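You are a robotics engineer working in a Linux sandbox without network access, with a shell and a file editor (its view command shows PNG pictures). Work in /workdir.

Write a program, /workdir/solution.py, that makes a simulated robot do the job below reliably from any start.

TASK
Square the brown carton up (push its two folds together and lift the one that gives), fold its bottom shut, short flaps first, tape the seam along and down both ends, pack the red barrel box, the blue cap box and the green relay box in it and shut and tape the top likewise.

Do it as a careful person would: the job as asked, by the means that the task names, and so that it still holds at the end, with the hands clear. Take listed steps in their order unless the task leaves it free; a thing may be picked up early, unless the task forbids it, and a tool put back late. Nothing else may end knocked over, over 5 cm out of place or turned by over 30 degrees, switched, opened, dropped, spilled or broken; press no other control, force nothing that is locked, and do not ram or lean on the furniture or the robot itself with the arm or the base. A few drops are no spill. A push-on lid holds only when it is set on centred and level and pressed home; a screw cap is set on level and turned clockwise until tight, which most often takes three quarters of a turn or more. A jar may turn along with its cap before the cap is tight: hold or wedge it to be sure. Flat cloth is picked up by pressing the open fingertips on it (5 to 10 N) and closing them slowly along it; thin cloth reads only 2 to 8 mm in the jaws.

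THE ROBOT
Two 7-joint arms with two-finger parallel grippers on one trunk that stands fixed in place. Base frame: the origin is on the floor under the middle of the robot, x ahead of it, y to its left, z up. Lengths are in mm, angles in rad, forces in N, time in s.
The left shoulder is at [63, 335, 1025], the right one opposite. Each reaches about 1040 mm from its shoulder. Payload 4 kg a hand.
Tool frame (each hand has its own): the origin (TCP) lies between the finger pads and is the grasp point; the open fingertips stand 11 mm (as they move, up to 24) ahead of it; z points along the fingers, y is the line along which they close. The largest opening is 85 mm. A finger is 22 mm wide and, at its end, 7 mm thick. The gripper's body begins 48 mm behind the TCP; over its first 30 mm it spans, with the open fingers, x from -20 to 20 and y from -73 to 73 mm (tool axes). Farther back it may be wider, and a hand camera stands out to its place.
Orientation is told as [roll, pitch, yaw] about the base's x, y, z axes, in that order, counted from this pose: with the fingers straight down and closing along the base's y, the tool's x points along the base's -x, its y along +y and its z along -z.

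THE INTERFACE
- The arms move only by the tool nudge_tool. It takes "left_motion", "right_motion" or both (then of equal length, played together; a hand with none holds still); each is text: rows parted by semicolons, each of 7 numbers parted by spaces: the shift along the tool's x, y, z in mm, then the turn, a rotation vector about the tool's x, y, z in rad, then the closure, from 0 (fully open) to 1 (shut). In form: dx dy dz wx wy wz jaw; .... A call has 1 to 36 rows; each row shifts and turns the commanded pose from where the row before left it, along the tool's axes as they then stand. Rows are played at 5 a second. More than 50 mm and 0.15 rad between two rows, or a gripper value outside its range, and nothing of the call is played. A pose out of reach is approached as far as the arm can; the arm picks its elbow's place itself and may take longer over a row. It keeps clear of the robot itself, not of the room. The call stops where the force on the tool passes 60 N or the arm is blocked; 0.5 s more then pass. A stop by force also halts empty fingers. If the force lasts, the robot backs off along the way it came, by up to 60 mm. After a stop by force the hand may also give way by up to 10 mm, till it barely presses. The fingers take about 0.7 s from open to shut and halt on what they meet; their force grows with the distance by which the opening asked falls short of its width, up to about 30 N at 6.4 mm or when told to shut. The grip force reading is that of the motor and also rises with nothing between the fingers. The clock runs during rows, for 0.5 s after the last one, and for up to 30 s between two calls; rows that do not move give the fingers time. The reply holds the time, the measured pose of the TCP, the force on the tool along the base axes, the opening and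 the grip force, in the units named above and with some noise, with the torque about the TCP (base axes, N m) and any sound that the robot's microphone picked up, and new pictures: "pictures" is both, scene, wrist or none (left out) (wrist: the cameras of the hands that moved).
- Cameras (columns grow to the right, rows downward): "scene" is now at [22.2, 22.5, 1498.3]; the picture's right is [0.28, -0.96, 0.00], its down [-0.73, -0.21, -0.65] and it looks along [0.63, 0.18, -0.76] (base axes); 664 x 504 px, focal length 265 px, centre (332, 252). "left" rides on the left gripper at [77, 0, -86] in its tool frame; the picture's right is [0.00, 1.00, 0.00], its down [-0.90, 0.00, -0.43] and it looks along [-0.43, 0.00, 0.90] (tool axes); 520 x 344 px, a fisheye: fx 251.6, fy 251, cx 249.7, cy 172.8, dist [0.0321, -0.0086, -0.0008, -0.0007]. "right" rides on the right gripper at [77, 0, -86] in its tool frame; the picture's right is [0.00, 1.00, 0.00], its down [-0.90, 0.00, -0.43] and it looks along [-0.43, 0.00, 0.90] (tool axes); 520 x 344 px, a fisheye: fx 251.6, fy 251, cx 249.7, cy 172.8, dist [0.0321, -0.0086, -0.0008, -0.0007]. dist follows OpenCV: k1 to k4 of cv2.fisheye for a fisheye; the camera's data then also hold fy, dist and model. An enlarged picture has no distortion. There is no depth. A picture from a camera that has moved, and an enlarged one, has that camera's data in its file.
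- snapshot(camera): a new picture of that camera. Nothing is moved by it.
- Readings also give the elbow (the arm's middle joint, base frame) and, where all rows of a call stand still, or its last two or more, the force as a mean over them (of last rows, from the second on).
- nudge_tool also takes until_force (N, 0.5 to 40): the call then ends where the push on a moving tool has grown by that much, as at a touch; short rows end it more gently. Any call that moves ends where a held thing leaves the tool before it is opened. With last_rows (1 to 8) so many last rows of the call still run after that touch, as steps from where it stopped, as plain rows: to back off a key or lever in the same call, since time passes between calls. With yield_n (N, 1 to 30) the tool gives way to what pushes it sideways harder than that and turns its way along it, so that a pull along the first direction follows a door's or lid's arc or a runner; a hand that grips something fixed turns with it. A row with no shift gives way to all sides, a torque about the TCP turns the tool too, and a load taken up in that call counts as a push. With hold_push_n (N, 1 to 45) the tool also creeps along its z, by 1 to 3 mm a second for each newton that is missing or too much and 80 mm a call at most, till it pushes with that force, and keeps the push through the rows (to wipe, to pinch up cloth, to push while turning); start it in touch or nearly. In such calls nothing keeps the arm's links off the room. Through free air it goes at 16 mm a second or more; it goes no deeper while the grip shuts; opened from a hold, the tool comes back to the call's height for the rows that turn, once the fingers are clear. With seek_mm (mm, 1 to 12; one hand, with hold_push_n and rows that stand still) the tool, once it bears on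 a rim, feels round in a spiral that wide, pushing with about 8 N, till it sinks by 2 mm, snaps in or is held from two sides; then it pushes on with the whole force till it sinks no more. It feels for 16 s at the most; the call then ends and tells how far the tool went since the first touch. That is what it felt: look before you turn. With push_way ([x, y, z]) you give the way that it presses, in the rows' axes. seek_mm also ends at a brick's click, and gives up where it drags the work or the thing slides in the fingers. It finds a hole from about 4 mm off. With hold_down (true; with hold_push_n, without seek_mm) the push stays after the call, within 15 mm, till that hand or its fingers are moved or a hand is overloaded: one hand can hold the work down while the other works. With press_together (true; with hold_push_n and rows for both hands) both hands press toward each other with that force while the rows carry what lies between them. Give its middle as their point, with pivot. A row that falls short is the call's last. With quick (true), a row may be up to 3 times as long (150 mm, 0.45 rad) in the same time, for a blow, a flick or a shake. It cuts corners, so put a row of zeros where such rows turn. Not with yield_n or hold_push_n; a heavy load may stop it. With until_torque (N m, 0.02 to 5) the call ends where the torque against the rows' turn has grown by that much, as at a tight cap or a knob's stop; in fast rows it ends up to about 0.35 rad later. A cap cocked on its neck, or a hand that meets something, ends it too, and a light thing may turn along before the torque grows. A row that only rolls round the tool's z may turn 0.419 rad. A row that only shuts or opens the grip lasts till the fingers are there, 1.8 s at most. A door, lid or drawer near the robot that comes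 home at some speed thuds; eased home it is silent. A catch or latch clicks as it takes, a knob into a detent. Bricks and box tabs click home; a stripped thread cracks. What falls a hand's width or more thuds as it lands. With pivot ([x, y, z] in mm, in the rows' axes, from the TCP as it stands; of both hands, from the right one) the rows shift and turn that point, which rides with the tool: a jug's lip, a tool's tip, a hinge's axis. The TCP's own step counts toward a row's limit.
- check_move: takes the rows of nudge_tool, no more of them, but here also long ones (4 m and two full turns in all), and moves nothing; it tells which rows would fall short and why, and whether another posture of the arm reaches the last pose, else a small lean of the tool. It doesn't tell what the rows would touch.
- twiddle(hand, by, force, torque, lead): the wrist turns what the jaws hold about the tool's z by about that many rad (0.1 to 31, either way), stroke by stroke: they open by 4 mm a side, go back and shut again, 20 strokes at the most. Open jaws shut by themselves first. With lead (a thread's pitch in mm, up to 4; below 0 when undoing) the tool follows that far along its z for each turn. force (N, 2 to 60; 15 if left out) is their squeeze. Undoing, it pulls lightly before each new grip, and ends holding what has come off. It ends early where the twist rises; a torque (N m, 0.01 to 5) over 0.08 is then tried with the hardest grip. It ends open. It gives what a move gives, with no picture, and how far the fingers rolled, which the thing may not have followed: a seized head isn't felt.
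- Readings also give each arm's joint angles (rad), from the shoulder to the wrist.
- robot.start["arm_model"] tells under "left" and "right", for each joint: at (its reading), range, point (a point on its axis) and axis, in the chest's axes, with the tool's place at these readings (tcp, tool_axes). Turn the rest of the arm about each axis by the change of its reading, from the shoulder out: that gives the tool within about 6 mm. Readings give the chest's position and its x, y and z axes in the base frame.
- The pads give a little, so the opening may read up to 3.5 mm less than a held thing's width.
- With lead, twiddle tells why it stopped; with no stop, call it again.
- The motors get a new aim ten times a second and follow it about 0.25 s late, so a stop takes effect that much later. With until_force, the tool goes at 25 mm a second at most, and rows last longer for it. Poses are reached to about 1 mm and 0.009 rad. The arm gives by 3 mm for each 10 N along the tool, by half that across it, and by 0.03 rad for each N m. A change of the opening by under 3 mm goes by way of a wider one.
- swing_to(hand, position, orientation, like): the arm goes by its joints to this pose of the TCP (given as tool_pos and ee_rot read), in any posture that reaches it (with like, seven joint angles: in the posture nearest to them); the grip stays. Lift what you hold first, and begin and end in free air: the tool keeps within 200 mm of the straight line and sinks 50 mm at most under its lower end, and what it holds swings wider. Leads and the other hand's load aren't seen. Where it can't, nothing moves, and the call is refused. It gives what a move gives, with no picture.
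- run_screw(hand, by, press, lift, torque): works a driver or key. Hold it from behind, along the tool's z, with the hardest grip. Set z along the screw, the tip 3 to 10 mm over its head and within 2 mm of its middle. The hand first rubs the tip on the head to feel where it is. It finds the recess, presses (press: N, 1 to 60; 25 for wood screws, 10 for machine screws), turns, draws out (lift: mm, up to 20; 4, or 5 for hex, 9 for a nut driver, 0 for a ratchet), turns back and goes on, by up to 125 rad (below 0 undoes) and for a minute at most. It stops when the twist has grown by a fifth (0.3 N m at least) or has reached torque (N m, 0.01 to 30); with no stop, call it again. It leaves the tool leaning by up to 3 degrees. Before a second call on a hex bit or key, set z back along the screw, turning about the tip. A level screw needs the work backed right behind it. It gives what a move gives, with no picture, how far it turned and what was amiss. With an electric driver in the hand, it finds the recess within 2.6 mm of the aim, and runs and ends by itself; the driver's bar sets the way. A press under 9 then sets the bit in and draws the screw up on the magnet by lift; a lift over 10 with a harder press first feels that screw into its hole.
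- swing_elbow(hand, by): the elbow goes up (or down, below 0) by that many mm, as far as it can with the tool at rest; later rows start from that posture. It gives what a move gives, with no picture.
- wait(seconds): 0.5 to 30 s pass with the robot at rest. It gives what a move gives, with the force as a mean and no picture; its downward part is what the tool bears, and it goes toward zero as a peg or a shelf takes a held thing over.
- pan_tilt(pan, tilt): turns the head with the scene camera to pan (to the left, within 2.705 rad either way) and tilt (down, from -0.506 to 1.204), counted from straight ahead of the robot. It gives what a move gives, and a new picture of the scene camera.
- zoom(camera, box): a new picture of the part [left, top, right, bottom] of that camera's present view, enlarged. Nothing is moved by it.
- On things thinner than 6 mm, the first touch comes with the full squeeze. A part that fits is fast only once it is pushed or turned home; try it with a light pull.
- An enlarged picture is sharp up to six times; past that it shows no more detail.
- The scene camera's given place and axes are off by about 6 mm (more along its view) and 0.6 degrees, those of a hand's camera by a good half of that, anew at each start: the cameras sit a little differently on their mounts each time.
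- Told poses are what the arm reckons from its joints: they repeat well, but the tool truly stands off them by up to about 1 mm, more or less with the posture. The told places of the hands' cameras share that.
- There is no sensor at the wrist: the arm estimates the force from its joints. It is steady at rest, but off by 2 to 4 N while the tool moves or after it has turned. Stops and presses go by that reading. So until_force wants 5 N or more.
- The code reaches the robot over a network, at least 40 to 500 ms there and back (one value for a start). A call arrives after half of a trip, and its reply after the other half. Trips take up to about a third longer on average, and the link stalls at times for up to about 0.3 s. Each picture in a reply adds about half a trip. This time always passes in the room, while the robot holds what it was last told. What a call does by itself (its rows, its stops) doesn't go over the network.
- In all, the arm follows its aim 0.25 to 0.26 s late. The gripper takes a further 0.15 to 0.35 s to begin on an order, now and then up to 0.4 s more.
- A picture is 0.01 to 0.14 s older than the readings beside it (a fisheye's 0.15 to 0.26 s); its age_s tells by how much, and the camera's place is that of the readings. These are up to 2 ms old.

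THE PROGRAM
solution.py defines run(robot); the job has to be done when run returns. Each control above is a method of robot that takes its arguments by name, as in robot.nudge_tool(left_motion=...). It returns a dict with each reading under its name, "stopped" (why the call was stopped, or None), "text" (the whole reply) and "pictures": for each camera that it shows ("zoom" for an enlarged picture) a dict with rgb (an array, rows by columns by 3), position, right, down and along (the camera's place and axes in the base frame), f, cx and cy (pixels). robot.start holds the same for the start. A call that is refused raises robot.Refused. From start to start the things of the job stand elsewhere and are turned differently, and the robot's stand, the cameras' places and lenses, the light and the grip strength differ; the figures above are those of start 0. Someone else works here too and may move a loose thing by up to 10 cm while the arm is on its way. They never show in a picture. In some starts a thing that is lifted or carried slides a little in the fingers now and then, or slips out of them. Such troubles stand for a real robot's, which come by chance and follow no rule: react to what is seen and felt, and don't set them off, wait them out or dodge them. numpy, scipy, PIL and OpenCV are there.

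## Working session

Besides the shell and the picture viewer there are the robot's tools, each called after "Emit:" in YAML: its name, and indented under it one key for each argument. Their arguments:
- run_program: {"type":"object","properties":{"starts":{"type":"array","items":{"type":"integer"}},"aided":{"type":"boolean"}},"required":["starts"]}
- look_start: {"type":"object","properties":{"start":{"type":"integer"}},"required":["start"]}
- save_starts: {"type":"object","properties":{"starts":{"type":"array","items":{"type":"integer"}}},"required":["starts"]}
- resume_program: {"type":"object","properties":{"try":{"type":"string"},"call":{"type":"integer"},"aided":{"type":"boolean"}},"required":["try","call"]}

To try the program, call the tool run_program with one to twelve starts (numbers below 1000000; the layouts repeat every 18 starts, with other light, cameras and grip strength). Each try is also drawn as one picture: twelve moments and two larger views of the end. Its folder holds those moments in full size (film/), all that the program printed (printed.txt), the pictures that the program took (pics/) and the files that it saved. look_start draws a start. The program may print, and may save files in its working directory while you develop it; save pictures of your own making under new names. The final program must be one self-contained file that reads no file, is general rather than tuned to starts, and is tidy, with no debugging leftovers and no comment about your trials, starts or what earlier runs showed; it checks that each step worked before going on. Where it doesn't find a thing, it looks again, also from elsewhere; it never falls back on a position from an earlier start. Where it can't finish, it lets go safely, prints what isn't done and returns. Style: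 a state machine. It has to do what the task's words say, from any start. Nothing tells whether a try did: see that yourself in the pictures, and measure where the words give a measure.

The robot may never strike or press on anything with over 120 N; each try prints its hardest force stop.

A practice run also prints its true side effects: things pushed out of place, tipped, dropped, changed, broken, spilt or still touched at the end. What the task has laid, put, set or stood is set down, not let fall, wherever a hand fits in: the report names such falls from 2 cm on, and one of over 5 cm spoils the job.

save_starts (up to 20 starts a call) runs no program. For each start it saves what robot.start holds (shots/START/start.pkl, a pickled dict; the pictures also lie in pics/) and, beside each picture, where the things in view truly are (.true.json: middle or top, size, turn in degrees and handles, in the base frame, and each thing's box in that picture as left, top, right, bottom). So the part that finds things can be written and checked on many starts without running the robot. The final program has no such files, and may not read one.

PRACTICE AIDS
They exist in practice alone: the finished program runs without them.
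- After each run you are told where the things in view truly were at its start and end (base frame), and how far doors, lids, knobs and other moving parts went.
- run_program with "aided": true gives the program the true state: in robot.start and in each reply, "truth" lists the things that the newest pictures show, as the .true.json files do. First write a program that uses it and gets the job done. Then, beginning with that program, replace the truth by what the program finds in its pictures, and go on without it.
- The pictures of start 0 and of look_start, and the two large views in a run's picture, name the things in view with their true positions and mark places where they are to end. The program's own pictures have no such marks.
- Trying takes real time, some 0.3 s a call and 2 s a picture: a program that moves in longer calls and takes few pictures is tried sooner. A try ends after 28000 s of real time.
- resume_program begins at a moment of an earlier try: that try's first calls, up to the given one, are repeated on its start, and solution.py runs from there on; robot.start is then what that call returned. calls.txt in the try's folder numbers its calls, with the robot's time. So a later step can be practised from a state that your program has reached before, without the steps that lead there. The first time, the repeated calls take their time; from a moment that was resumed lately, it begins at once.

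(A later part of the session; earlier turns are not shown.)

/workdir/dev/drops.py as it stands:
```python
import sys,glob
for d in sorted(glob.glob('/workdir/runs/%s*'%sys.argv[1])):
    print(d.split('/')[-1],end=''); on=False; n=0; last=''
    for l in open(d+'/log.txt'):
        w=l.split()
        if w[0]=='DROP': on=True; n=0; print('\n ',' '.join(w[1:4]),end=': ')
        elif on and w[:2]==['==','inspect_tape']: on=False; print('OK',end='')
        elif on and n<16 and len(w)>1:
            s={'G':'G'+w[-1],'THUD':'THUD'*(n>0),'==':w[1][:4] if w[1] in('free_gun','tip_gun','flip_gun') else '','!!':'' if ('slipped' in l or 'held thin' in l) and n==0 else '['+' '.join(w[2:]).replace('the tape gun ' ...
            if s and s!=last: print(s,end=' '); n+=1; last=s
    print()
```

Emit:
run_program:
  starts: [7201,7204,7207,7210,7211,7214,7215,7218,2016]
  aided: true

```text
start 7201: the program ran to its end; ended at 912 s after 428 calls; force stops 0; side effects: none; picture: runs/103_start7201/film.png
truly, at the start (base frame, mm): brown carton middle [529.0, 109.0, 742.0], turned -77.0 degrees; red barrel box middle [394.0, 294.0, 755.0], turned 75.0 degrees; brown carton inside top [488.0, 100.0, 818.0], turned -77.0 degrees; blue cap box middle [565.0, 398.0, 758.0], turned -170.0 degrees; green relay box middle [695.0, 322.0, 756.0], turned 142.0 degrees; brown carton back bottom flap middle [478.0, -56.0, 751.0], turned to 0.0 degrees (shut 90.0, open 0.0); brown carton front bottom flap middle [445.0, 90.0, 742.0], turned to 0.0 degrees (shut 90.0, open 0.0); brown carton left bottom flap middle [441.0, 125.0, 748.0], turned to 0.0 degrees (shut 90.0, open 0.0); brown carton back wall middle [562.0, -37.0, 751.0], turned to 178.0 degrees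 (shut 90.0, open 0.0); brown carton left wall middle [521.0, 143.0, 748.0], turned to 2.0 degrees (shut 90.0, open 0.0); brown carton back top flap middle [647.0, -18.0, 751.0], turned to 0.0 degrees (shut 90.0, open 0.0); brown carton front top flap middle [613.0, 128.0, 742.0], turned to 0.0 degrees (shut 90.0, open 0.0); brown carton left top flap middle [602.0, 161.0, 748.0], turned to 0.0 degrees (shut 90.0, open 0.0); leaflet middle [787.0, 38.0, 873.0], turned -79.0 degrees
truly, at the end (base frame, mm): brown carton middle [411.0, 14.0, 864.0], turned -161.0 degrees; red barrel box middle [394.0, 294.0, 755.0], turned 75.0 degrees; brown carton inside top [436.0, -59.0, 906.0], turned -161.0 degrees; blue cap box middle [565.0, 398.0, 758.0], turned -170.0 degrees; green relay box middle [695.0, 322.0, 756.0], turned 142.0 degrees; brown carton back bottom flap middle [450.0, -103.0, 935.0], turned to 53.3 degrees (shut 90.0, open 0.0); brown carton back wall middle [460.0, -132.0, 864.0], turned to 90.2 degrees (shut 90.0, open 0.0); brown carton right bottom flap middle [366.0, -82.0, 910.0], turned to 87.3 degrees (shut 90.0, open 0.0); brown carton right wall middle [330.0, -95.0, 864.0], turned to 89.8 degrees (shut 90.0, open 0.0); brown carton front bottom flap middle [421.0, -15.0, 935.0], turned to 53.3 degrees (shut 90.0, open 0.0); brown carton left bottom flap middle [505.0, -35.0, 905.0], turned to 95.0 degrees (shut 90.0, open 0.0); brown carton back top flap middle [460.0, -131.0, 778.0], turned to 0.5 degrees (shut 90.0, open 0.0); brown carton right top flap middle [330.0, -95.0, 782.0], turned to 0.1 degrees (shut 90.0, open 0.0); brown carton left wall middle [542.0, -23.0, 864.0], turned to 89.8 degrees (shut 90.0, open 0.0); wide-bore barrel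 middle [500.0, -610.0, 752.0], turned -90.0 degrees
truly, parts that move: brown carton back bottom flap turns from 90 (shut) to 0 (open) degrees: 0 at the start, 0 to 90.4 on the way, 53.3 at the end; brown carton front bottom flap turns from 90 (shut) to 0 (open) degrees: 0 at the start, 0 to 90.4 on the way, 53.3 at the end; brown carton left bottom flap turns from 90 (shut) to 0 (open) degrees: 0 at the start, 0 to 157.5 on the way, 95 at the end; brown carton back wall turns from 90 (shut) to 0 (open) degrees: 178 at the start, 45 to 178 on the way, 90.2 at the end; brown carton left wall turns from 90 (shut) to 0 (open) degrees: 2 at the start, 2 to 135 on the way, 89.8 at the end; brown carton back top flap turns from 90 (shut) to 0 (open) degrees: 0 at the start, -0.6 to 1.8 on the way, 0.5 at the end; brown carton front top flap turns from 90 (shut) to 0 (open) degrees: 0 at the start, 0 to 1.9 on the way, 0.9 at the end; brown carton left top flap turns from 90 (shut) to 0 (open) degrees: 0 at the start, -1 to 0.5 on the way, -1 at the end

start 7204: the program ran to its end; ended at 2107 s after 833 calls; force stops 0; side effects: w gun was dropped, not set down; picture: runs/103_start7204/film.png
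truly, at the start (base frame, mm): brown carton middle [535.0, 33.0, 742.0], turned -113.0 degrees; red barrel box middle [441.0, 229.0, 755.0], turned 166.0 degrees; brown carton inside top [496.0, 50.0, 818.0], turned -113.0 degrees; blue cap box middle [605.0, 215.0, 758.0], turned 99.0 degrees; green relay box middle [744.0, 297.0, 756.0], turned -71.0 degrees; brown carton back wall middle [477.0, -104.0, 751.0], turned to 178.0 degrees (shut 90.0, open 0.0); brown carton back bottom flap middle [397.0, -71.0, 751.0], turned to 0.0 degrees (shut 90.0, open 0.0); brown carton back top flap middle [556.0, -138.0, 751.0], turned to 0.0 degrees (shut 90.0, open 0.0); brown carton front bottom flap middle [456.0, 67.0, 742.0], turned to 0.0 degrees (shut 90.0, open 0.0); brown carton left wall middle [549.0, 66.0, 748.0], turned to 2.0 degrees (shut 90.0, open 0.0); brown carton left bottom flap middle [473.0, 98.0, 748.0], turned to 0.0 degrees (shut 90.0, open 0.0); brown carton front top flap middle [615.0, 0.0, 742.0], turned to 0.0 degrees (shut 90.0, open 0.0); brown carton left top flap middle [625.0, 34.0, 748.0], turned to 0.0 degrees (shut 90.0, open 0.0); leaflet middle [840.0, -31.0, 873.0], turned -83.0 degrees; red tape gun middle [559.0, -431.0, 769.0], turned 10.0 degrees
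truly, at the end (base frame, mm): brown carton middle [468.0, 21.0, 864.0], turned -177.0 degrees; red barrel box middle [441.0, 229.0, 755.0], turned 166.0 degrees; brown carton inside top [473.0, -56.0, 906.0], turned -177.0 degrees; blue cap box middle [605.0, 215.0, 758.0], turned 99.0 degrees; green relay box middle [744.0, 297.0, 756.0], turned -71.0 degrees; brown carton back bottom flap middle [469.0, -95.0, 912.0], turned to 90.2 degrees (shut 90.0, open 0.0); brown carton back wall middle [471.0, -133.0, 864.0], turned to 92.5 degrees (shut 90.0, open 0.0); brown carton right bottom flap middle [396.0, -62.0, 908.0], turned to 90.6 degrees (shut 90.0, open 0.0); red tape gun middle [558.0, -430.0, 769.0], turned 10.0 degrees; brown carton left bottom flap middle [543.0, -50.0, 908.0], turned to 90.1 degrees (shut 90.0, open 0.0); brown carton right wall middle [358.0, -63.0, 864.0], turned to 87.5 degrees (shut 90.0, open 0.0); brown carton front bottom flap middle [470.0, -17.0, 912.0], turned to 90.3 degrees (shut 90.0, open 0.0); brown carton back top flap middle [471.0, -132.0, 778.0], turned to 0.4 degrees (shut 90.0, open 0.0); brown carton left wall middle [581.0, -49.0, 864.0], turned to 87.5 degrees (shut 90.0, open 0.0); brown carton right top flap middle [358.0, -63.0, 782.0], turned to 0.0 degrees (shut 90.0, open 0.0)
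truly, parts that move: brown carton back wall turns from 90 (shut) to 0 (open) degrees: 178 at the start, 45 to 178 on the way, 92.5 at the end; brown carton back bottom flap turns from 90 (shut) to 0 (open) degrees: 0 at the start, -0.3 to 90.3 on the way, 90.2 at the end; brown carton back top flap turns from 90 (shut) to 0 (open) degrees: 0 at the start, 0 to 3.1 on the way, 0.4 at the end; brown carton front bottom flap turns from 90 (shut) to 0 (open) degrees: 0 at the start, -0.1 to 90.4 on the way, 90.3 at the end; brown carton left wall turns from 90 (shut) to 0 (open) degrees: 2 at the start, 2 to 135 on the way, 87.5 at the end; brown carton left bottom flap turns from 90 (shut) to 0 (open) degrees: 0 at the start, -0.4 to 147.2 on the way, 90.1 at the end; brown carton front top flap turns from 90 (shut) to 0 (open) degrees: 0 at the start, -1.2 to 1.4 on the way, 1.3 at the end; brown carton left top flap turns from 90 (shut) to 0 (open) degrees: 0 at the start, -0.8 to 0 on the way, -0 at the end

start 7207: the program ran to its end; ended at 1266 s after 493 calls; force stops 0; side effects: none; picture: runs/103_start7207/film.png
truly, at the start (base frame, mm): brown carton middle [490.0, -67.0, 742.0], turned -98.0 degrees; red barrel box middle [333.0, 208.0, 755.0], turned 59.0 degrees; brown carton inside top [448.0, -62.0, 818.0], turned -98.0 degrees; blue cap box middle [597.0, 112.0, 758.0], turned -18.0 degrees; green relay box middle [452.0, 252.0, 756.0], turned -124.0 degrees; brown carton back wall middle [469.0, -216.0, 751.0], turned to 178.0 degrees (shut 90.0, open 0.0); brown carton back top flap middle [555.0, -228.0, 751.0], turned to 0.0 degrees (shut 90.0, open 0.0); brown carton back bottom flap middle [384.0, -204.0,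 751.0], turned to 0.0 degrees (shut 90.0, open 0.0); brown carton front top flap middle [575.0, -79.0, 742.0], turned to 0.0 degrees (shut 90.0, open 0.0); brown carton left wall middle [494.0, -33.0, 748.0], turned to 2.0 degrees (shut 90.0, open 0.0); brown carton left top flap middle [576.0, -44.0, 748.0], turned to 0.0 degrees (shut 90.0, open 0.0); brown carton front bottom flap middle [404.0, -56.0, 742.0], turned to 0.0 degrees (shut 90.0, open 0.0); brown carton left bottom flap middle [413.0, -22.0, 748.0], turned to 0.0 degrees (shut 90.0, open 0.0); red tape gun middle [459.0, -431.0, 769.0], turned 10.0 degrees; leaflet middle [791.0, -39.0, 873.0], turned -85.0 degrees
truly, at the end (base frame, mm): brown carton middle [337.0, -17.0, 864.0], turned -154.0 degrees; red barrel box middle [333.0, 208.0, 755.0], turned 59.0 degrees; brown carton inside top [371.0, -86.0, 906.0], turned -154.0 degrees; blue cap box middle [597.0, 112.0, 758.0], turned -18.0 degrees; green relay box middle [452.0, 252.0, 756.0], turned -124.0 degrees; brown carton back bottom flap middle [396.0, -125.0, 935.0], turned to 53.0 degrees (shut 90.0, open 0.0); red tape gun middle [434.0, -359.0, 786.0], turned 38.0 degrees; brown carton back wall middle [410.0, -153.0, 864.0], turned to 88.0 degrees (shut 90.0, open 0.0); brown carton right bottom flap middle [307.0, -116.0, 909.0], turned to 89.1 degrees (shut 90.0, open 0.0); brown carton left bottom flap middle [440.0, -54.0, 908.0], turned to 89.9 degrees (shut 90.0, open 0.0); brown carton right wall middle [273.0, -134.0, 864.0], turned to 92.0 degrees (shut 90.0, open 0.0); brown carton front bottom flap middle [351.0, -44.0, 935.0], turned to 53.1 degrees (shut 90.0, open 0.0); brown carton back top flap middle [409.0, -152.0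, 778.0], turned to 0.9 degrees (shut 90.0, open 0.0); brown carton left wall middle [474.0, -36.0, 864.0], turned to 92.0 degrees (shut 90.0, open 0.0); brown carton right top flap middle [273.0, -134.0, 782.0], turned to 0.0 degrees (shut 90.0, open 0.0); brown carton left top flap middle [474.0, -36.0, 782.0], turned to 0.0 degrees (shut 90.0, open 0.0)
truly, parts that move: brown carton back wall turns from 90 (shut) to 0 (open) degrees: 178 at the start, 45 to 178 on the way, 88 at the end; brown carton back top flap turns from 90 (shut) to 0 (open) degrees: 0 at the start, -0.5 to 2.1 on the way, 0.9 at the end; brown carton back bottom flap turns from 90 (shut) to 0 (open) degrees: 0 at the start, 0 to 90.3 on the way, 53 at the end; brown carton front top flap turns from 90 (shut) to 0 (open) degrees: 0 at the start, 0 to 2.1 on the way, 2.1 at the end; brown carton left wall turns from 90 (shut) to 0 (open) degrees: 2 at the start, 2 to 135 on the way, 92 at the end; brown carton left top flap turns from 90 (shut) to 0 (open) degrees: 0 at the start, 0 to 0 on the way, 0 at the end; brown carton front bottom flap turns from 90 (shut) to 0 (open) degrees: 0 at the start, 0 to 90.3 on the way, 53.1 at the end; brown carton left bottom flap turns from 90 (shut) to 0 (open) degrees: 0 at the start, 0 to 149.1 on the way, 89.9 at the end

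start 7210: the program ran to its end; ended at 1192 s after 623 calls; force stops 0; side effects: none; picture: runs/103_start7210/film.png
truly, at the start (base frame, mm): brown carton middle [626.0, -5.0, 742.0], turned -74.0 degrees; red barrel box middle [527.0, 199.0, 755.0], turned -140.0 degrees; brown carton inside top [586.0, -16.0, 818.0], turned -74.0 degrees; blue cap box middle [683.0, 193.0, 758.0], turned 76.0 degrees; green relay box middle [681.0, 364.0, 756.0], turned 117.0 degrees; brown carton back bottom flap middle [583.0, -172.0, 751.0], turned to 0.0 degrees (shut 90.0, open 0.0); brown carton front bottom flap middle [543.0, -28.0, 742.0], turned to 0.0 degrees (shut 90.0, open 0.0); brown carton left bottom flap middle [537.0, 7.0, 748.0], turned to 0.0 degrees (shut 90.0, open 0.0); brown carton back wall middle [666.0, -149.0, 751.0], turned to 178.0 degrees (shut 90.0, open 0.0); brown carton left wall middle [617.0, 29.0, 748.0], turned to 2.0 degrees (shut 90.0, open 0.0); brown carton left top flap middle [696.0, 51.0, 748.0], turned to 0.0 degrees (shut 90.0, open 0.0); brown carton back top flap middle [749.0, -126.0, 751.0], turned to 0.0 degrees (shut 90.0, open 0.0); brown carton front top flap middle [709.0, 19.0, 742.0], turned to 0.0 degrees (shut 90.0, open 0.0)
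truly, at the end (base frame, mm): brown carton middle [578.0, 4.0, 864.0], turned 171.0 degrees; red barrel box middle [527.0, 199.0, 755.0], turned -140.0 degrees; brown carton inside top [566.0, -72.0, 906.0], turned 171.0 degrees; blue cap box middle [683.0, 193.0, 758.0], turned 76.0 degrees; green relay box middle [681.0, 364.0, 756.0], turned 117.0 degrees; brown carton back bottom flap middle [556.0, -117.0, 935.0], turned to 53.3 degrees (shut 90.0, open 0.0); brown carton back wall middle [551.0, -148.0, 864.0], turned to 91.4 degrees (shut 90.0, open 0.0); brown carton right bottom flap middle [491.0, -62.0, 909.0], turned to 88.4 degrees (shut 90.0, open 0.0); brown carton right wall middle [454.0, -55.0, 864.0], turned to 88.6 degrees (shut 90.0, open 0.0); brown carton left bottom flap middle [637.0, -82.0, 907.0], turned to 91.6 degrees (shut 90.0, open 0.0); brown carton front bottom flap middle [573.0, -26.0, 935.0], turned to 53.3 degrees (shut 90.0, open 0.0); brown carton back top flap middle [551.0, -147.0, 778.0], turned to 0.8 degrees (shut 90.0, open 0.0); brown carton left wall middle [675.0, -89.0, 864.0], turned to 88.6 degrees (shut 90.0, open 0.0); brown carton right top flap middle [454.0, -55.0, 782.0], turned to 0.0 degrees (shut 90.0, open 0.0)
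truly, parts that move: brown carton back bottom flap turns from 90 (shut) to 0 (open) degrees: 0 at the start, -0.2 to 90.3 on the way, 53.3 at the end; brown carton front bottom flap turns from 90 (shut) to 0 (open) degrees: 0 at the start, -0.2 to 90.4 on the way, 53.3 at the end; brown carton left bottom flap turns from 90 (shut) to 0 (open) degrees: 0 at the start, 0 to 151.8 on the way, 91.6 at the end; brown carton back wall turns from 90 (shut) to 0 (open) degrees: 178 at the start, 45 to 178 on the way, 91.4 at the end; brown carton left wall turns from 90 (shut) to 0 (open) degrees: 2 at the start, 2 to 135 on the way, 88.6 at the end; brown carton left top flap turns from 90 (shut) to 0 (open) degrees: 0 at the start, -0.3 to 0 on the way, -0.3 at the end; brown carton back top flap turns from 90 (shut) to 0 (open) degrees: 0 at the start, -0.1 to 2.9 on the way, 0.8 at the end; brown carton front top flap turns from 90 (shut) to 0 (open) degrees: 0 at the start, 0 to 1 on the way, 0.6 at the end

start 7211: the program ran to its end; ended at 1918 s after 828 calls; force stops 0; side effects: none; picture: runs/103_start7211/film.png
truly, at the start (base frame, mm): brown carton middle [575.0, 83.0, 742.0], turned -88.0 degrees; red barrel box middle [414.0, 363.0, 755.0], turned 124.0 degrees; brown carton inside top [533.0, 82.0, 818.0], turned -88.0 degrees; blue cap box middle [538.0, 273.0, 758.0], turned -45.0 degrees; green relay box middle [631.0, 391.0, 756.0], turned 80.0 degrees; brown carton back bottom flap middle [493.0, -69.0, 751.0], turned to 0.0 degrees (shut 90.0, open 0.0); brown carton front bottom flap middle [489.0, 81.0, 742.0], turned to 0.0 degrees (shut 90.0, open 0.0); brown carton left bottom flap middle [492.0, 116.0, 748.0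], turned to 0.0 degrees (shut 90.0, open 0.0); brown carton back wall middle [580.0, -67.0, 751.0], turned to 178.0 degrees (shut 90.0, open 0.0); brown carton left wall middle [574.0, 118.0, 748.0], turned to 2.0 degrees (shut 90.0, open 0.0); brown carton back top flap middle [666.0, -64.0, 751.0], turned to 0.0 degrees (shut 90.0, open 0.0); brown carton front top flap middle [662.0, 86.0, 742.0], turned to 0.0 degrees (shut 90.0, open 0.0); brown carton left top flap middle [657.0, 121.0, 748.0], turned to 0.0 degrees (shut 90.0, open 0.0)
truly, at the end (base frame, mm): brown carton middle [445.0, 95.0, 864.0], turned -166.0 degrees; red barrel box middle [414.0, 363.0, 755.0], turned 124.0 degrees; brown carton inside top [464.0, 21.0, 906.0], turned -166.0 degrees; blue cap box middle [538.0, 273.0, 758.0], turned -45.0 degrees; green relay box middle [631.0, 391.0, 756.0], turned 80.0 degrees; brown carton front bottom flap middle [455.0, 58.0, 912.0], turned to 90.4 degrees (shut 90.0, open 0.0); red tape gun middle [559.0, -331.0, 769.0], turned 10.0 degrees; brown carton back wall middle [480.0, -54.0, 864.0], turned to 91.0 degrees (shut 90.0, open 0.0); brown carton left bottom flap middle [534.0, 39.0, 907.0], turned to 91.4 degrees (shut 90.0, open 0.0); brown carton back bottom flap middle [471.0, -17.0, 912.0], turned to 90.3 degrees (shut 90.0, open 0.0); brown carton right bottom flap middle [391.0, 2.0, 908.0], turned to 90.8 degrees (shut 90.0, open 0.0); brown carton left wall middle [571.0, 47.0, 864.0], turned to 89.0 degrees (shut 90.0, open 0.0); brown carton front top flap middle [446.0, 95.0, 778.0], turned to 0.9 degrees (shut 90.0, open 0.0); wide-bore barrel middle [550.0, -560.0, 752.0], turned -90.0 degrees; brown carton right wall middle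 [354.0, -6.0, 864.0], turned to 89.0 degrees (shut 90.0, open 0.0); brown carton back top flap middle [479.0, -53.0, 778.0], turned to 2.8 degrees (shut 90.0, open 0.0)
truly, parts that move: brown carton back bottom flap turns from 90 (shut) to 0 (open) degrees: 0 at the start, -0.3 to 90.4 on the way, 90.3 at the end; brown carton front bottom flap turns from 90 (shut) to 0 (open) degrees: 0 at the start, 0 to 90.4 on the way, 90.4 at the end; brown carton left bottom flap turns from 90 (shut) to 0 (open) degrees: 0 at the start, -0.2 to 149.6 on the way, 91.4 at the end; brown carton back wall turns from 90 (shut) to 0 (open) degrees: 178 at the start, 45 to 178 on the way, 91 at the end; brown carton left wall turns from 90 (shut) to 0 (open) degrees: 2 at the start, 2 to 135 on the way, 89 at the end; brown carton back top flap turns from 90 (shut) to 0 (open) degrees: 0 at the start, -0.3 to 9.4 on the way, 2.8 at the end; brown carton front top flap turns from 90 (shut) to 0 (open) degrees: 0 at the start, -1.7 to 1.8 on the way, 0.9 at the end; brown carton left top flap turns from 90 (shut) to 0 (open) degrees: 0 at the start, 0 to 1.1 on the way, 0.1 at the end

start 7214: the program ran to its end; ended at 1826 s after 821 calls; force stops 0; side effects: w jig leaflet was pushed out of place; picture: runs/103_start7214/film.png
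truly, at the start (base frame, mm): brown carton middle [458.0, -50.0, 742.0], turned -99.0 degrees; red barrel box middle [501.0, 179.0, 755.0], turned 8.0 degrees; brown carton inside top [417.0, -44.0, 818.0], turned -99.0 degrees; blue cap box middle [470.0, 330.0, 758.0], turned 57.0 degrees; green relay box middle [652.0, 195.0, 756.0], turned 164.0 degrees; brown carton back top flap middle [520.0, -212.0, 751.0], turned to 0.0 degrees (shut 90.0, open 0.0); brown carton back wall middle [435.0, -198.0, 751.0], turned to 178.0 degrees (shut 90.0, open 0.0); brown carton front top flap middle [544.0, -64.0, 742.0], turned to 0.0 degrees (shut 90.0, open 0.0); brown carton left top flap middle [545.0, -29.0, 748.0], turned to 0.0 degrees (shut 90.0, open 0.0); brown carton left wall middle [464.0, -16.0, 748.0], turned to 2.0 degrees (shut 90.0, open 0.0); brown carton back bottom flap middle [349.0, -185.0, 751.0], turned to 0.0 degrees (shut 90.0, open 0.0); leaflet middle [772.0, -105.0, 873.0], turned -86.0 degrees; brown carton front bottom flap middle [373.0, -37.0, 742.0], turned to 0.0 degrees (shut 90.0, open 0.0); brown carton left bottom flap middle [383.0, -3.0, 748.0], turned to 0.0 degrees (shut 90.0, open 0.0); red tape gun middle [459.0, -431.0, 769.0], turned 10.0 degrees
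truly, at the end (base frame, mm): brown carton middle [337.0, -18.0, 864.0], turned -154.0 degrees; red barrel box middle [501.0, 179.0, 755.0], turned 8.0 degrees; brown carton inside top [371.0, -87.0, 906.0], turned -154.0 degrees; blue cap box middle [470.0, 330.0, 758.0], turned 57.0 degrees; green relay box middle [644.0, 216.0, 756.0], turned -178.0 degrees; brown carton back bottom flap middle [393.0, -119.0, 912.0], turned to 90.2 degrees (shut 90.0, open 0.0); brown carton back wall middle [410.0, -153.0, 864.0], turned to 87.7 degrees (shut 90.0, open 0.0); brown carton right bottom flap middle [307.0, -116.0, 907.0], turned to 91.3 degrees (shut 90.0, open 0.0); red tape gun middle [461.0, -428.0, 769.0], turned 11.0 degrees; brown carton left bottom flap middle [441.0, -54.0, 908.0], turned to 90.7 degrees (shut 90.0, open 0.0); brown carton right wall middle [273.0, -134.0, 864.0], turned to 92.3 degrees (shut 90.0, open 0.0); brown carton front bottom flap middle [354.0, -52.0, 912.0], turned to 90.4 degrees (shut 90.0, open 0.0); brown carton back top flap middle [410.0, -152.0, 778.0], turned to 1.0 degrees (shut 90.0, open 0.0); brown carton left wall middle [474.0, -36.0, 864.0], turned to 92.3 degrees (shut 90.0, open 0.0); brown carton right top flap middle [273.0, -134.0, 782.0], turned to 0.0 degrees (shut 90.0, open 0.0); brown carton left top flap middle [474.0, -37.0, 782.0], turned to 1.3 degrees (shut 90.0, open 0.0)
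truly, parts that move: brown carton back top flap turns from 90 (shut) to 0 (open) degrees: 0 at the start, -0.3 to 3.7 on the way, 1 at the end; brown carton back wall turns from 90 (shut) to 0 (open) degrees: 178 at the start, 45 to 178 on the way, 87.7 at the end; brown carton front top flap turns from 90 (shut) to 0 (open) degrees: 0 at the start, -2.6 to 1.8 on the way, 0 at the end; brown carton left top flap turns from 90 (shut) to 0 (open) degrees: 0 at the start, -0.2 to 1.4 on the way, 1.3 at the end; brown carton left wall turns from 90 (shut) to 0 (open) degrees: 2 at the start, 2 to 135 on the way, 92.3 at the end; brown carton back bottom flap turns from 90 (shut) to 0 (open) degrees: 0 at the start, -0.1 to 90.4 on the way, 90.2 at the end; brown carton front bottom flap turns from 90 (shut) to 0 (open) degrees: 0 at the start, 0 to 90.4 on the way, 90.4 at the end; brown carton left bottom flap turns from 90 (shut) to 0 (open) degrees: 0 at the start, -0.3 to 146.4 on the way, 90.7 at the end

start 7215: the program ran to its end; ended at 1654 s after 669 calls; force stops 0; side effects: none; picture: runs/103_start7215/film.png
truly, at the start (base frame, mm): brown carton middle [580.0, 37.0, 742.0], turned -104.0 degrees; red barrel box middle [504.0, 275.0, 755.0], turned -138.0 degrees; brown carton inside top [539.0, 47.0, 818.0], turned -104.0 degrees; blue cap box middle [727.0, 192.0, 758.0], turned -81.0 degrees; green relay box middle [621.0, 336.0, 756.0], turned 100.0 degrees; brown carton back bottom flap middle [460.0, -87.0, 751.0], turned to 0.0 degrees (shut 90.0, open 0.0); brown carton back wall middle [543.0, -108.0, 751.0], turned to 178.0 degrees (shut 90.0, open 0.0); brown carton front bottom flap middle [496.0, 58.0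, 742.0], turned to 0.0 degrees (shut 90.0, open 0.0); brown carton back top flap middle [627.0, -130.0, 751.0], turned to 0.0 degrees (shut 90.0, open 0.0); brown carton left bottom flap middle [509.0, 91.0, 748.0], turned to 0.0 degrees (shut 90.0, open 0.0); brown carton left wall middle [589.0, 71.0, 748.0], turned to 2.0 degrees (shut 90.0, open 0.0); brown carton front top flap middle [664.0, 16.0, 742.0], turned to 0.0 degrees (shut 90.0, open 0.0); brown carton left top flap middle [669.0, 51.0, 748.0], turned to 0.0 degrees (shut 90.0, open 0.0); red tape gun middle [559.0, -431.0, 769.0], turned 10.0 degrees
truly, at the end (base frame, mm): brown carton middle [465.0, 8.0, 864.0], turned -170.0 degrees; red barrel box middle [504.0, 275.0, 755.0], turned -138.0 degrees; brown carton inside top [479.0, -68.0, 906.0], turned -170.0 degrees; blue cap box middle [727.0, 192.0, 758.0], turned -81.0 degrees; green relay box middle [621.0, 336.0, 756.0], turned 100.0 degrees; brown carton back bottom flap middle [482.0, -114.0, 935.0], turned to 53.3 degrees (shut 90.0, open 0.0); brown carton back wall middle [488.0, -144.0, 864.0], turned to 91.9 degrees (shut 90.0, open 0.0); brown carton right bottom flap middle [404.0, -82.0, 908.0], turned to 90.3 degrees (shut 90.0, open 0.0); brown carton right wall middle [367.0, -88.0, 864.0], turned to 88.1 degrees (shut 90.0, open 0.0); brown carton front bottom flap middle [471.0, -22.0, 935.0], turned to 53.3 degrees (shut 90.0, open 0.0); brown carton left bottom flap middle [549.0, -54.0, 908.0], turned to 89.9 degrees (shut 90.0, open 0.0); brown carton back top flap middle [488.0, -143.0, 778.0], turned to 1.0 degrees (shut 90.0, open 0.0); brown carton left wall middle [587.0, -48.0, 864.0], turned to 88.1 degrees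 (shut 90.0, open 0.0); brown carton right top flap middle [366.0, -88.0, 782.0], turned to 0.0 degrees (shut 90.0, open 0.0)
truly, parts that move: brown carton back bottom flap turns from 90 (shut) to 0 (open) degrees: 0 at the start, -0.1 to 90.3 on the way, 53.3 at the end; brown carton back wall turns from 90 (shut) to 0 (open) degrees: 178 at the start, 45 to 178 on the way, 91.9 at the end; brown carton front bottom flap turns from 90 (shut) to 0 (open) degrees: 0 at the start, 0 to 90.3 on the way, 53.3 at the end; brown carton back top flap turns from 90 (shut) to 0 (open) degrees: 0 at the start, -0.4 to 2.2 on the way, 1 at the end; brown carton left bottom flap turns from 90 (shut) to 0 (open) degrees: 0 at the start, 0 to 148.5 on the way, 89.9 at the end; brown carton left wall turns from 90 (shut) to 0 (open) degrees: 2 at the start, 2 to 135 on the way, 88.1 at the end; brown carton front top flap turns from 90 (shut) to 0 (open) degrees: 0 at the start, -1.1 to 1.3 on the way, 1 at the end; brown carton left top flap turns from 90 (shut) to 0 (open) degrees: 0 at the start, 0 to 0.8 on the way, 0.8 at the end

start 7218: the program ran to its end; ended at 1481 s after 590 calls; force stops 0; side effects: none; picture: runs/103_start7218/film.png
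truly, at the start (base frame, mm): brown carton middle [595.0, 85.0, 742.0], turned -90.0 degrees; red barrel box middle [557.0, 268.0, 755.0], turned 126.0 degrees; brown carton inside top [553.0, 85.0, 818.0], turned -90.0 degrees; blue cap box middle [609.0, 408.0, 758.0], turned -42.0 degrees; green relay box middle [746.0, 320.0, 756.0], turned -67.0 degrees; brown carton back bottom flap middle [509.0, -65.0, 751.0], turned to 0.0 degrees (shut 90.0, open 0.0); brown carton front bottom flap middle [509.0, 85.0, 742.0], turned to 0.0 degrees (shut 90.0, open 0.0); brown carton left bottom flap middle [513.0, 120.0, 748.0], turned to 0.0 degrees (shut 90.0, open 0.0); brown carton back wall middle [595.0, -65.0, 751.0], turned to 178.0 degrees (shut 90.0, open 0.0); brown carton left wall middle [595.0, 120.0, 748.0], turned to 2.0 degrees (shut 90.0, open 0.0); brown carton back top flap middle [681.0, -65.0, 751.0], turned to 0.0 degrees (shut 90.0, open 0.0); brown carton front top flap middle [681.0, 85.0, 742.0], turned to 0.0 degrees (shut 90.0, open 0.0); brown carton left top flap middle [677.0, 120.0, 748.0], turned to 0.0 degrees (shut 90.0, open 0.0)
truly, at the end (base frame, mm): brown carton middle [512.0, 26.0, 864.0], turned -175.0 degrees; red barrel box middle [557.0, 268.0, 755.0], turned 126.0 degrees; brown carton inside top [519.0, -51.0, 906.0], turned -175.0 degrees; blue cap box middle [609.0, 408.0, 758.0], turned -42.0 degrees; green relay box middle [746.0, 320.0, 756.0], turned -67.0 degrees; brown carton back bottom flap middle [516.0, -90.0, 912.0], turned to 90.3 degrees (shut 90.0, open 0.0); brown carton back wall middle [520.0, -128.0, 864.0], turned to 92.6 degrees (shut 90.0, open 0.0); brown carton right bottom flap middle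 [443.0, -59.0, 905.0], turned to 94.5 degrees (shut 90.0, open 0.0); brown carton right wall middle [405.0, -61.0, 864.0], turned to 87.4 degrees (shut 90.0, open 0.0); red tape gun middle [613.0, -332.0, 769.0], turned 10.0 degrees; brown carton left bottom flap middle [589.0, -43.0, 908.0], turned to 90.9 degrees (shut 90.0, open 0.0); brown carton front bottom flap middle [516.0, -12.0, 912.0], turned to 90.3 degrees (shut 90.0, open 0.0); brown carton back top flap middle [520.0, -127.0, 778.0], turned to 0.9 degrees (shut 90.0, open 0.0); brown carton right top flap middle [405.0, -61.0, 782.0], turned to 0.0 degrees (shut 90.0, open 0.0); brown carton left wall middle [627.0, -41.0, 864.0], turned to 87.4 degrees (shut 90.0, open 0.0); wide-bore barrel middle [600.0, -560.0, 752.0], turned -90.0 degrees
truly, parts that move: brown carton back bottom flap turns from 90 (shut) to 0 (open) degrees: 0 at the start, -1.5 to 90.4 on the way, 90.3 at the end; brown carton front bottom flap turns from 90 (shut) to 0 (open) degrees: 0 at the start, -1.5 to 90.3 on the way, 90.3 at the end; brown carton left bottom flap turns from 90 (shut) to 0 (open) degrees: 0 at the start, -0.5 to 145.8 on the way, 90.9 at the end; brown carton back wall turns from 90 (shut) to 0 (open) degrees: 178 at the start, 45 to 178 on the way, 92.6 at the end; brown carton left wall turns from 90 (shut) to 0 (open) degrees: 2 at the start, 2 to 135 on the way, 87.4 at the end; brown carton back top flap turns from 90 (shut) to 0 (open) degrees: 0 at the start, -0.1 to 3.3 on the way, 0.9 at the end; brown carton front top flap turns from 90 (shut) to 0 (open) degrees: 0 at the start, -1.4 to 1.1 on the way, 0.9 at the end; brown carton left top flap turns from 90 (shut) to 0 (open) degrees: 0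 at the start, 0 to 1.5 on the way, 1.4 at the end

start 2016: the program ran to its end; ended at 1532 s after 807 calls; force stops 0; side effects: none; picture: runs/103_start2016/film.png
truly, at the start (base frame, mm): brown carton middle [595.0, 85.0, 742.0], turned -90.0 degrees; red barrel box middle [557.0, 268.0, 755.0], turned 126.0 degrees; brown carton inside top [553.0, 85.0, 818.0], turned -90.0 degrees; blue cap box middle [609.0, 408.0, 758.0], turned -42.0 degrees; green relay box middle [746.0, 320.0, 756.0], turned -67.0 degrees; brown carton back bottom flap middle [509.0, -65.0, 751.0], turned to 0.0 degrees (shut 90.0, open 0.0); brown carton back wall middle [595.0, -65.0, 751.0], turned to 178.0 degrees (shut 90.0, open 0.0); brown carton front bottom flap middle [509.0, 85.0, 742.0], turned to 0.0 degrees (shut 90.0, open 0.0); brown carton left bottom flap middle [513.0, 120.0, 748.0], turned to 0.0 degrees (shut 90.0, open 0.0); brown carton back top flap middle [681.0, -65.0, 751.0], turned to 0.0 degrees (shut 90.0, open 0.0); brown carton left wall middle [595.0, 120.0, 748.0], turned to 2.0 degrees (shut 90.0, open 0.0); brown carton front top flap middle [681.0, 85.0, 742.0], turned to 0.0 degrees (shut 90.0, open 0.0); brown carton left top flap middle [677.0, 120.0, 748.0], turned to 0.0 degrees (shut 90.0, open 0.0); red tape gun middle [609.0, -331.0, 769.0], turned 10.0 degrees
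truly, at the end (base frame, mm): brown carton middle [508.0, 27.0, 864.0], turned -175.0 degrees; red barrel box middle [557.0, 268.0, 755.0], turned 126.0 degrees; brown carton inside top [515.0, -49.0, 906.0], turned -175.0 degrees; blue cap box middle [609.0, 408.0, 758.0], turned -42.0 degrees; green relay box middle [746.0, 320.0, 756.0], turned -67.0 degrees; brown carton back bottom flap middle [513.0, -89.0, 912.0], turned to 90.3 degrees (shut 90.0, open 0.0); brown carton back wall middle [517.0, -127.0, 864.0], turned to 92.2 degrees (shut 90.0, open 0.0); brown carton right bottom flap middle [439.0, -58.0, 907.0], turned to 91.4 degrees (shut 90.0, open 0.0); brown carton right wall middle [401.0, -60.0, 864.0], turned to 87.8 degrees (shut 90.0, open 0.0); red tape gun middle [608.0, -331.0, 769.0], turned 10.0 degrees; brown carton front bottom flap middle [512.0, -11.0, 912.0], turned to 90.5 degrees (shut 90.0, open 0.0); brown carton left bottom flap middle [586.0, -42.0, 905.0], turned to 94.6 degrees (shut 90.0, open 0.0); brown carton back top flap middle [517.0, -126.0, 778.0], turned to 0.7 degrees (shut 90.0, open 0.0); brown carton right top flap middle [401.0, -60.0, 782.0], turned to 0.0 degrees (shut 90.0, open 0.0); brown carton left wall middle [624.0, -40.0, 864.0], turned to 87.8 degrees (shut 90.0, open 0.0); wide-bore barrel middle [600.0, -560.0, 752.0], turned -90.0 degrees
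truly, parts that move: brown carton back bottom flap turns from 90 (shut) to 0 (open) degrees: 0 at the start, -0.4 to 90.4 on the way, 90.3 at the end; brown carton back wall turns from 90 (shut) to 0 (open) degrees: 178 at the start, 45 to 178 on the way, 92.2 at the end; brown carton front bottom flap turns from 90 (shut) to 0 (open) degrees: 0 at the start, -0.1 to 90.5 on the way, 90.5 at the end; brown carton left bottom flap turns from 90 (shut) to 0 (open) degrees: 0 at the start, 0 to 156.8 on the way, 94.6 at the end; brown carton back top flap turns from 90 (shut) to 0 (open) degrees: 0 at the start, 0 to 3.7 on the way, 0.7 at the end; brown carton left wall turns from 90 (shut) to 0 (open) degrees: 2 at the start, 2 to 135 on the way, 87.8 at the end; brown carton front top flap turns from 90 (shut) to 0 (open) degrees: 0 at the start, -1.8 to 1.3 on the way, 0.9 at the end; brown carton left top flap turns from 90 (shut) to 0 (open) degrees: 0 at the start, 0 to 1.3 on the way, 1.2 at the end
```

```bash
cd /workdir; cp -r src bak/src103; cp bak/solution100.py solution.py; python3 dev/drops.py 103 | cut -c1-260
```

```text
103_start2016
  tape 0 11/13: G681,-292,194,180,-3 G608,-329,295,180,-3 G607,-331,371,180,-3 flip G521,-349,386,0,0 OK
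  tape 3 6/7: 
  tape 1 2/2: 
  tape 0 1/1: [has slid in the ] 
  lay_gun_down 1 2/14: G806,-181,518,-87,27 G604,-338,419,270,-21 G613,-331,371,270,-21 tip_ G613,-438,343,0,0 OK
103_start7201
  tape 1 11/14: G650,114,-103,0,0 G601,-75,-102,0,0 G518,-379,-2,0,0 OK
  tape 2 1/5: G761,-18,-35,-21,3 [row 2 (right han] G763,-19,-36,-21,4 [row 2 (right han] G762,-17,-35,-21,3 [row 2 (right han] [done: tape the b] 
103_start7204
  tape 0 7/12: G616,-162,-154,0,0 free G674,-170,-150,0,0 G560,-428,-50,0,0 OK
  tape 0 8/12: G705,-291,-151,180,-3 G559,-424,-51,180,-3 G560,-428,10,180,-3 flip G522,-445,26,0,0 OK
  tape 2 2/5: G690,112,-97,0,0 G641,-80,-98,0,0 free G661,-78,-91,0,0 OK
  tape 0 5/12: G589,-366,153,180,-3 G557,-429,53,180,-3 G557,-428,10,180,-3 flip [the load slipped] G429,-271,41,180,-3 G561,-428,10,180,-3 flip G519,-446,25,0,0 OK
  lay_gun_down 1 4/16: G577,-182,185,0,0 free G628,-215,185,0,0 G558,-428,86,0,0 OK
103_start7207
  tape 1 7/14: G528,-263,-74,270,50 G447,-434,8,270,-21 tip_ G451,-532,-41,0,0 OK
  tape 1 4/14: G647,-84,-117,271,-5 G455,-434,-15,270,-21 G456,-432,10,270,-21 tip_ G466,-549,-14,0,0 OK
103_start7210
  tape 0 10/12: G803,-346,165,270,-21 G659,-369,66,270,-21 G655,-380,10,270,-21 tip_ G658,-475,-23,0,0 OK
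  tape 0 2/12: G508,-338,171,180,-3 G654,-383,70,180,-3 G655,-380,9,180,-3 flip G523,-399,25,0,0 OK
  tape 2 5/5: [is not to be see] G823,-96,-92,270,50 [is not well betw] [is not to be see] [done: tape the b] 
103_start7211
  tape 1 12/14: G747,-196,129,180,-3 G564,-327,28,180,-3 G561,-330,10,180,-3 flip G524,-351,25,0,0 OK
  tape 3 5/7: G728,-28,131,270,-21 G562,-328,31,270,-21 G562,-330,11,270,-21 tip_ G573,-443,-15,0,0 OK
  tape 3 4/7: G775,-31,155,267,20 G556,-335,56,270,-21 G562,-330,10,270,-21 tip_ G575,-433,-15,0,0 OK
  tape 0 2/13: G519,-211,-149,270,-21 G562,-331,-48,270,-21 G562,-330,11,270,-21 tip_ G564,-433,-38,0,0 OK
  lay_gun_down 1 9/16: G485,-80,-170,-6,-12 [row 4 (right han] G490,-106,-162,0,0 free G493,-122,-152,0,0 free G497,-157,-144,0,0 free G497,-175,-143,0,0 G561,-330,-43,0,0 OK
103_start7214
  tape 2 5/5: G677,153,-158,0,0 G594,-62,-156,0,0 G458,-425,-56,0,0 OK
  tape 0 2/13: G451,-261,183,270,-21 G459,-433,84,270,-21 G460,-431,11,270,-21 tip_ G475,-519,-13,0,0 OK
  tape 0 8/13: [swing_to was ref] G495,-234,171,270,50 G456,-450,74,270,-21 G460,-431,10,270,-21 tip_ G464,-538,-24,0,0 OK
  tape 3 7/7: [has slid in the ] 
  lay_gun_down 1 16/16: G730,-319,-147,180,-3 G458,-428,-47,180,-3 G461,-430,11,180,-3 flip [the load slipped] G511,-217,0,180,-3 free G526,-254,1,180,-3 G462,-431,10,180,-3 flip G521,-452,25,0,0 OK
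103_start7215
  tape 2 1/5: G831,54,-120,270,-21 G754,-71,-122,270,-21 G557,-432,-21,270,-21 G559,-432,11,270,-21 tip_ G570,-531,-13,0,0 OK
  tape 0 11/12: G673,-409,157,180,-3 G560,-434,57,180,-3 G561,-433,10,180,-3 flip G525,-452,25,0,0 OK
  tape 0 2/12: G482,-283,158,270,-21 G560,-431,59,270,-21 G559,-431,11,270,-21 tip_ G569,-531,-36,0,0 OK
  tape 2 5/5: G893,-9,-158,270,-21 [row 1 (right han] G891,-9,-158,270,-21 [a pose is out of] G892,-11,-160,270,-21 [a pose is out of] [done: tape the b] 
103_start7218
  tape 1 7/14: G649,-187,-110,270,-21 free G709,-223,-102,180,-3 G609,-331,-3,180,-3 G610,-331,10,180,-3 flip G523,-352,26,0,0 OK
  tape 0 11/13: G681,-299,185,180,-3 G611,-329,85,180,-3 G610,-330,10,180,-3 flip G520,-352,26,0,0 OK
  tape 3 7/7: 
  tape 2 1/1: [has slid in the ] 
  lay_gun_down 1 9/15: G837,-367,-150,180,-3 G620,-340,-50,180,-3 G611,-330,10,180,-3 flip G525,-352,26,0,0 OK
```

```bash
cd /workdir && tail -42 runs/103_start7207/log.txt | grep -v "see m invert" | cut -c1-150; echo ---; grep -n -B12 "swing_to was" runs/103_start7214/log.txt | cut -c1-150; grep -B1 "refused" runs/103_start7214/calls.txt | cut -c1-250 | head
```

```text
== take_gun 392
  see c invert 392,-61,25,-1,92,56 m0.06 e-1,0,-1
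== take_gun 404
  see m orange 460,-431,10,0,0 m0.11 e0,0,0
  see c orange 459,-433,10,0,0 m0.08 e-1,-2,0
  AT take_gun:11/go:1
!! take_gun: the load slipped out of the right hand @418
== recover 418
== take_gun 420
  see c invert 352,-53,14,-2,92,57 m0.07 e-1,0,-1
== take_gun 435
  see m orange 432,-305,-36,90,-7 m0.12 e-3,-4,-1
  see m orange 433,-305,-36,90,-7 m0.11 e-2,-4,-1
  DOWN 431,-303,-36,91,-6 m0.15 m0.13 t435,-301,786,-35,90
  DOWN 431,-303,-36,90,-7 m0.15 m0.14 t435,-301,786,-35,90
  G 431,-303,-36,90,-7
== fetch_gun 451
  see m orange 433,-305,-36,90,-7 m0.12 e-2,-4,-1
  G 433,-305,-36,90,-7
  INHAND red tape  11,-17,-3 tilt 90 @459 fetch_gun:23/put:3 w34
== fetch_gun 460
  see m orange 457,-432,10,90,-7 m0.11 e-1,-3,-1
  G 457,-432,10,90,-7
== tip_gun 465
== fetch_gun 469
  see m orange 442,-374,32,90,-7 m0.10 e0,-2,-1
  G 442,-374,32,90,-7
  INHAND red tape  11,-16,-3 tilt 90 @480 fetch_gun:23/put:3 w34
== fetch_gun 481
  see m orange 457,-432,10,90,-7 m0.11 e-1,-3,-1
  G 457,-432,10,90,-7
== tip_gun 486
!! Not done: tape the bottom, pack the red box, pack the blue box, pack the green box, fold the top shut, tape the top, put the tape gun back @493
---
134-  see m orange 458,-432,10,0,0 m0.11 e1,0,0
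135-  see c orange 457,-433,10,0,0 m0.08 e0,-1,0
136-== tape 387
137-  H4
138-  see c invert 374,-84,26,-1,92,138 m0.09 e1,0,0
139-  DROP tape 0 8/13 510,-234,1087
140-  THUD 395 tape:20
141-  AT tape:20/go:1
142-!! tape: the load slipped out of the right hand @395
143-== recover 395
144-== fetch_gun 397
145-  AT fetch_gun:2/look:2
146:!! fetch_gun: swing_to was refused: it found no way there; nothing moved @400
```

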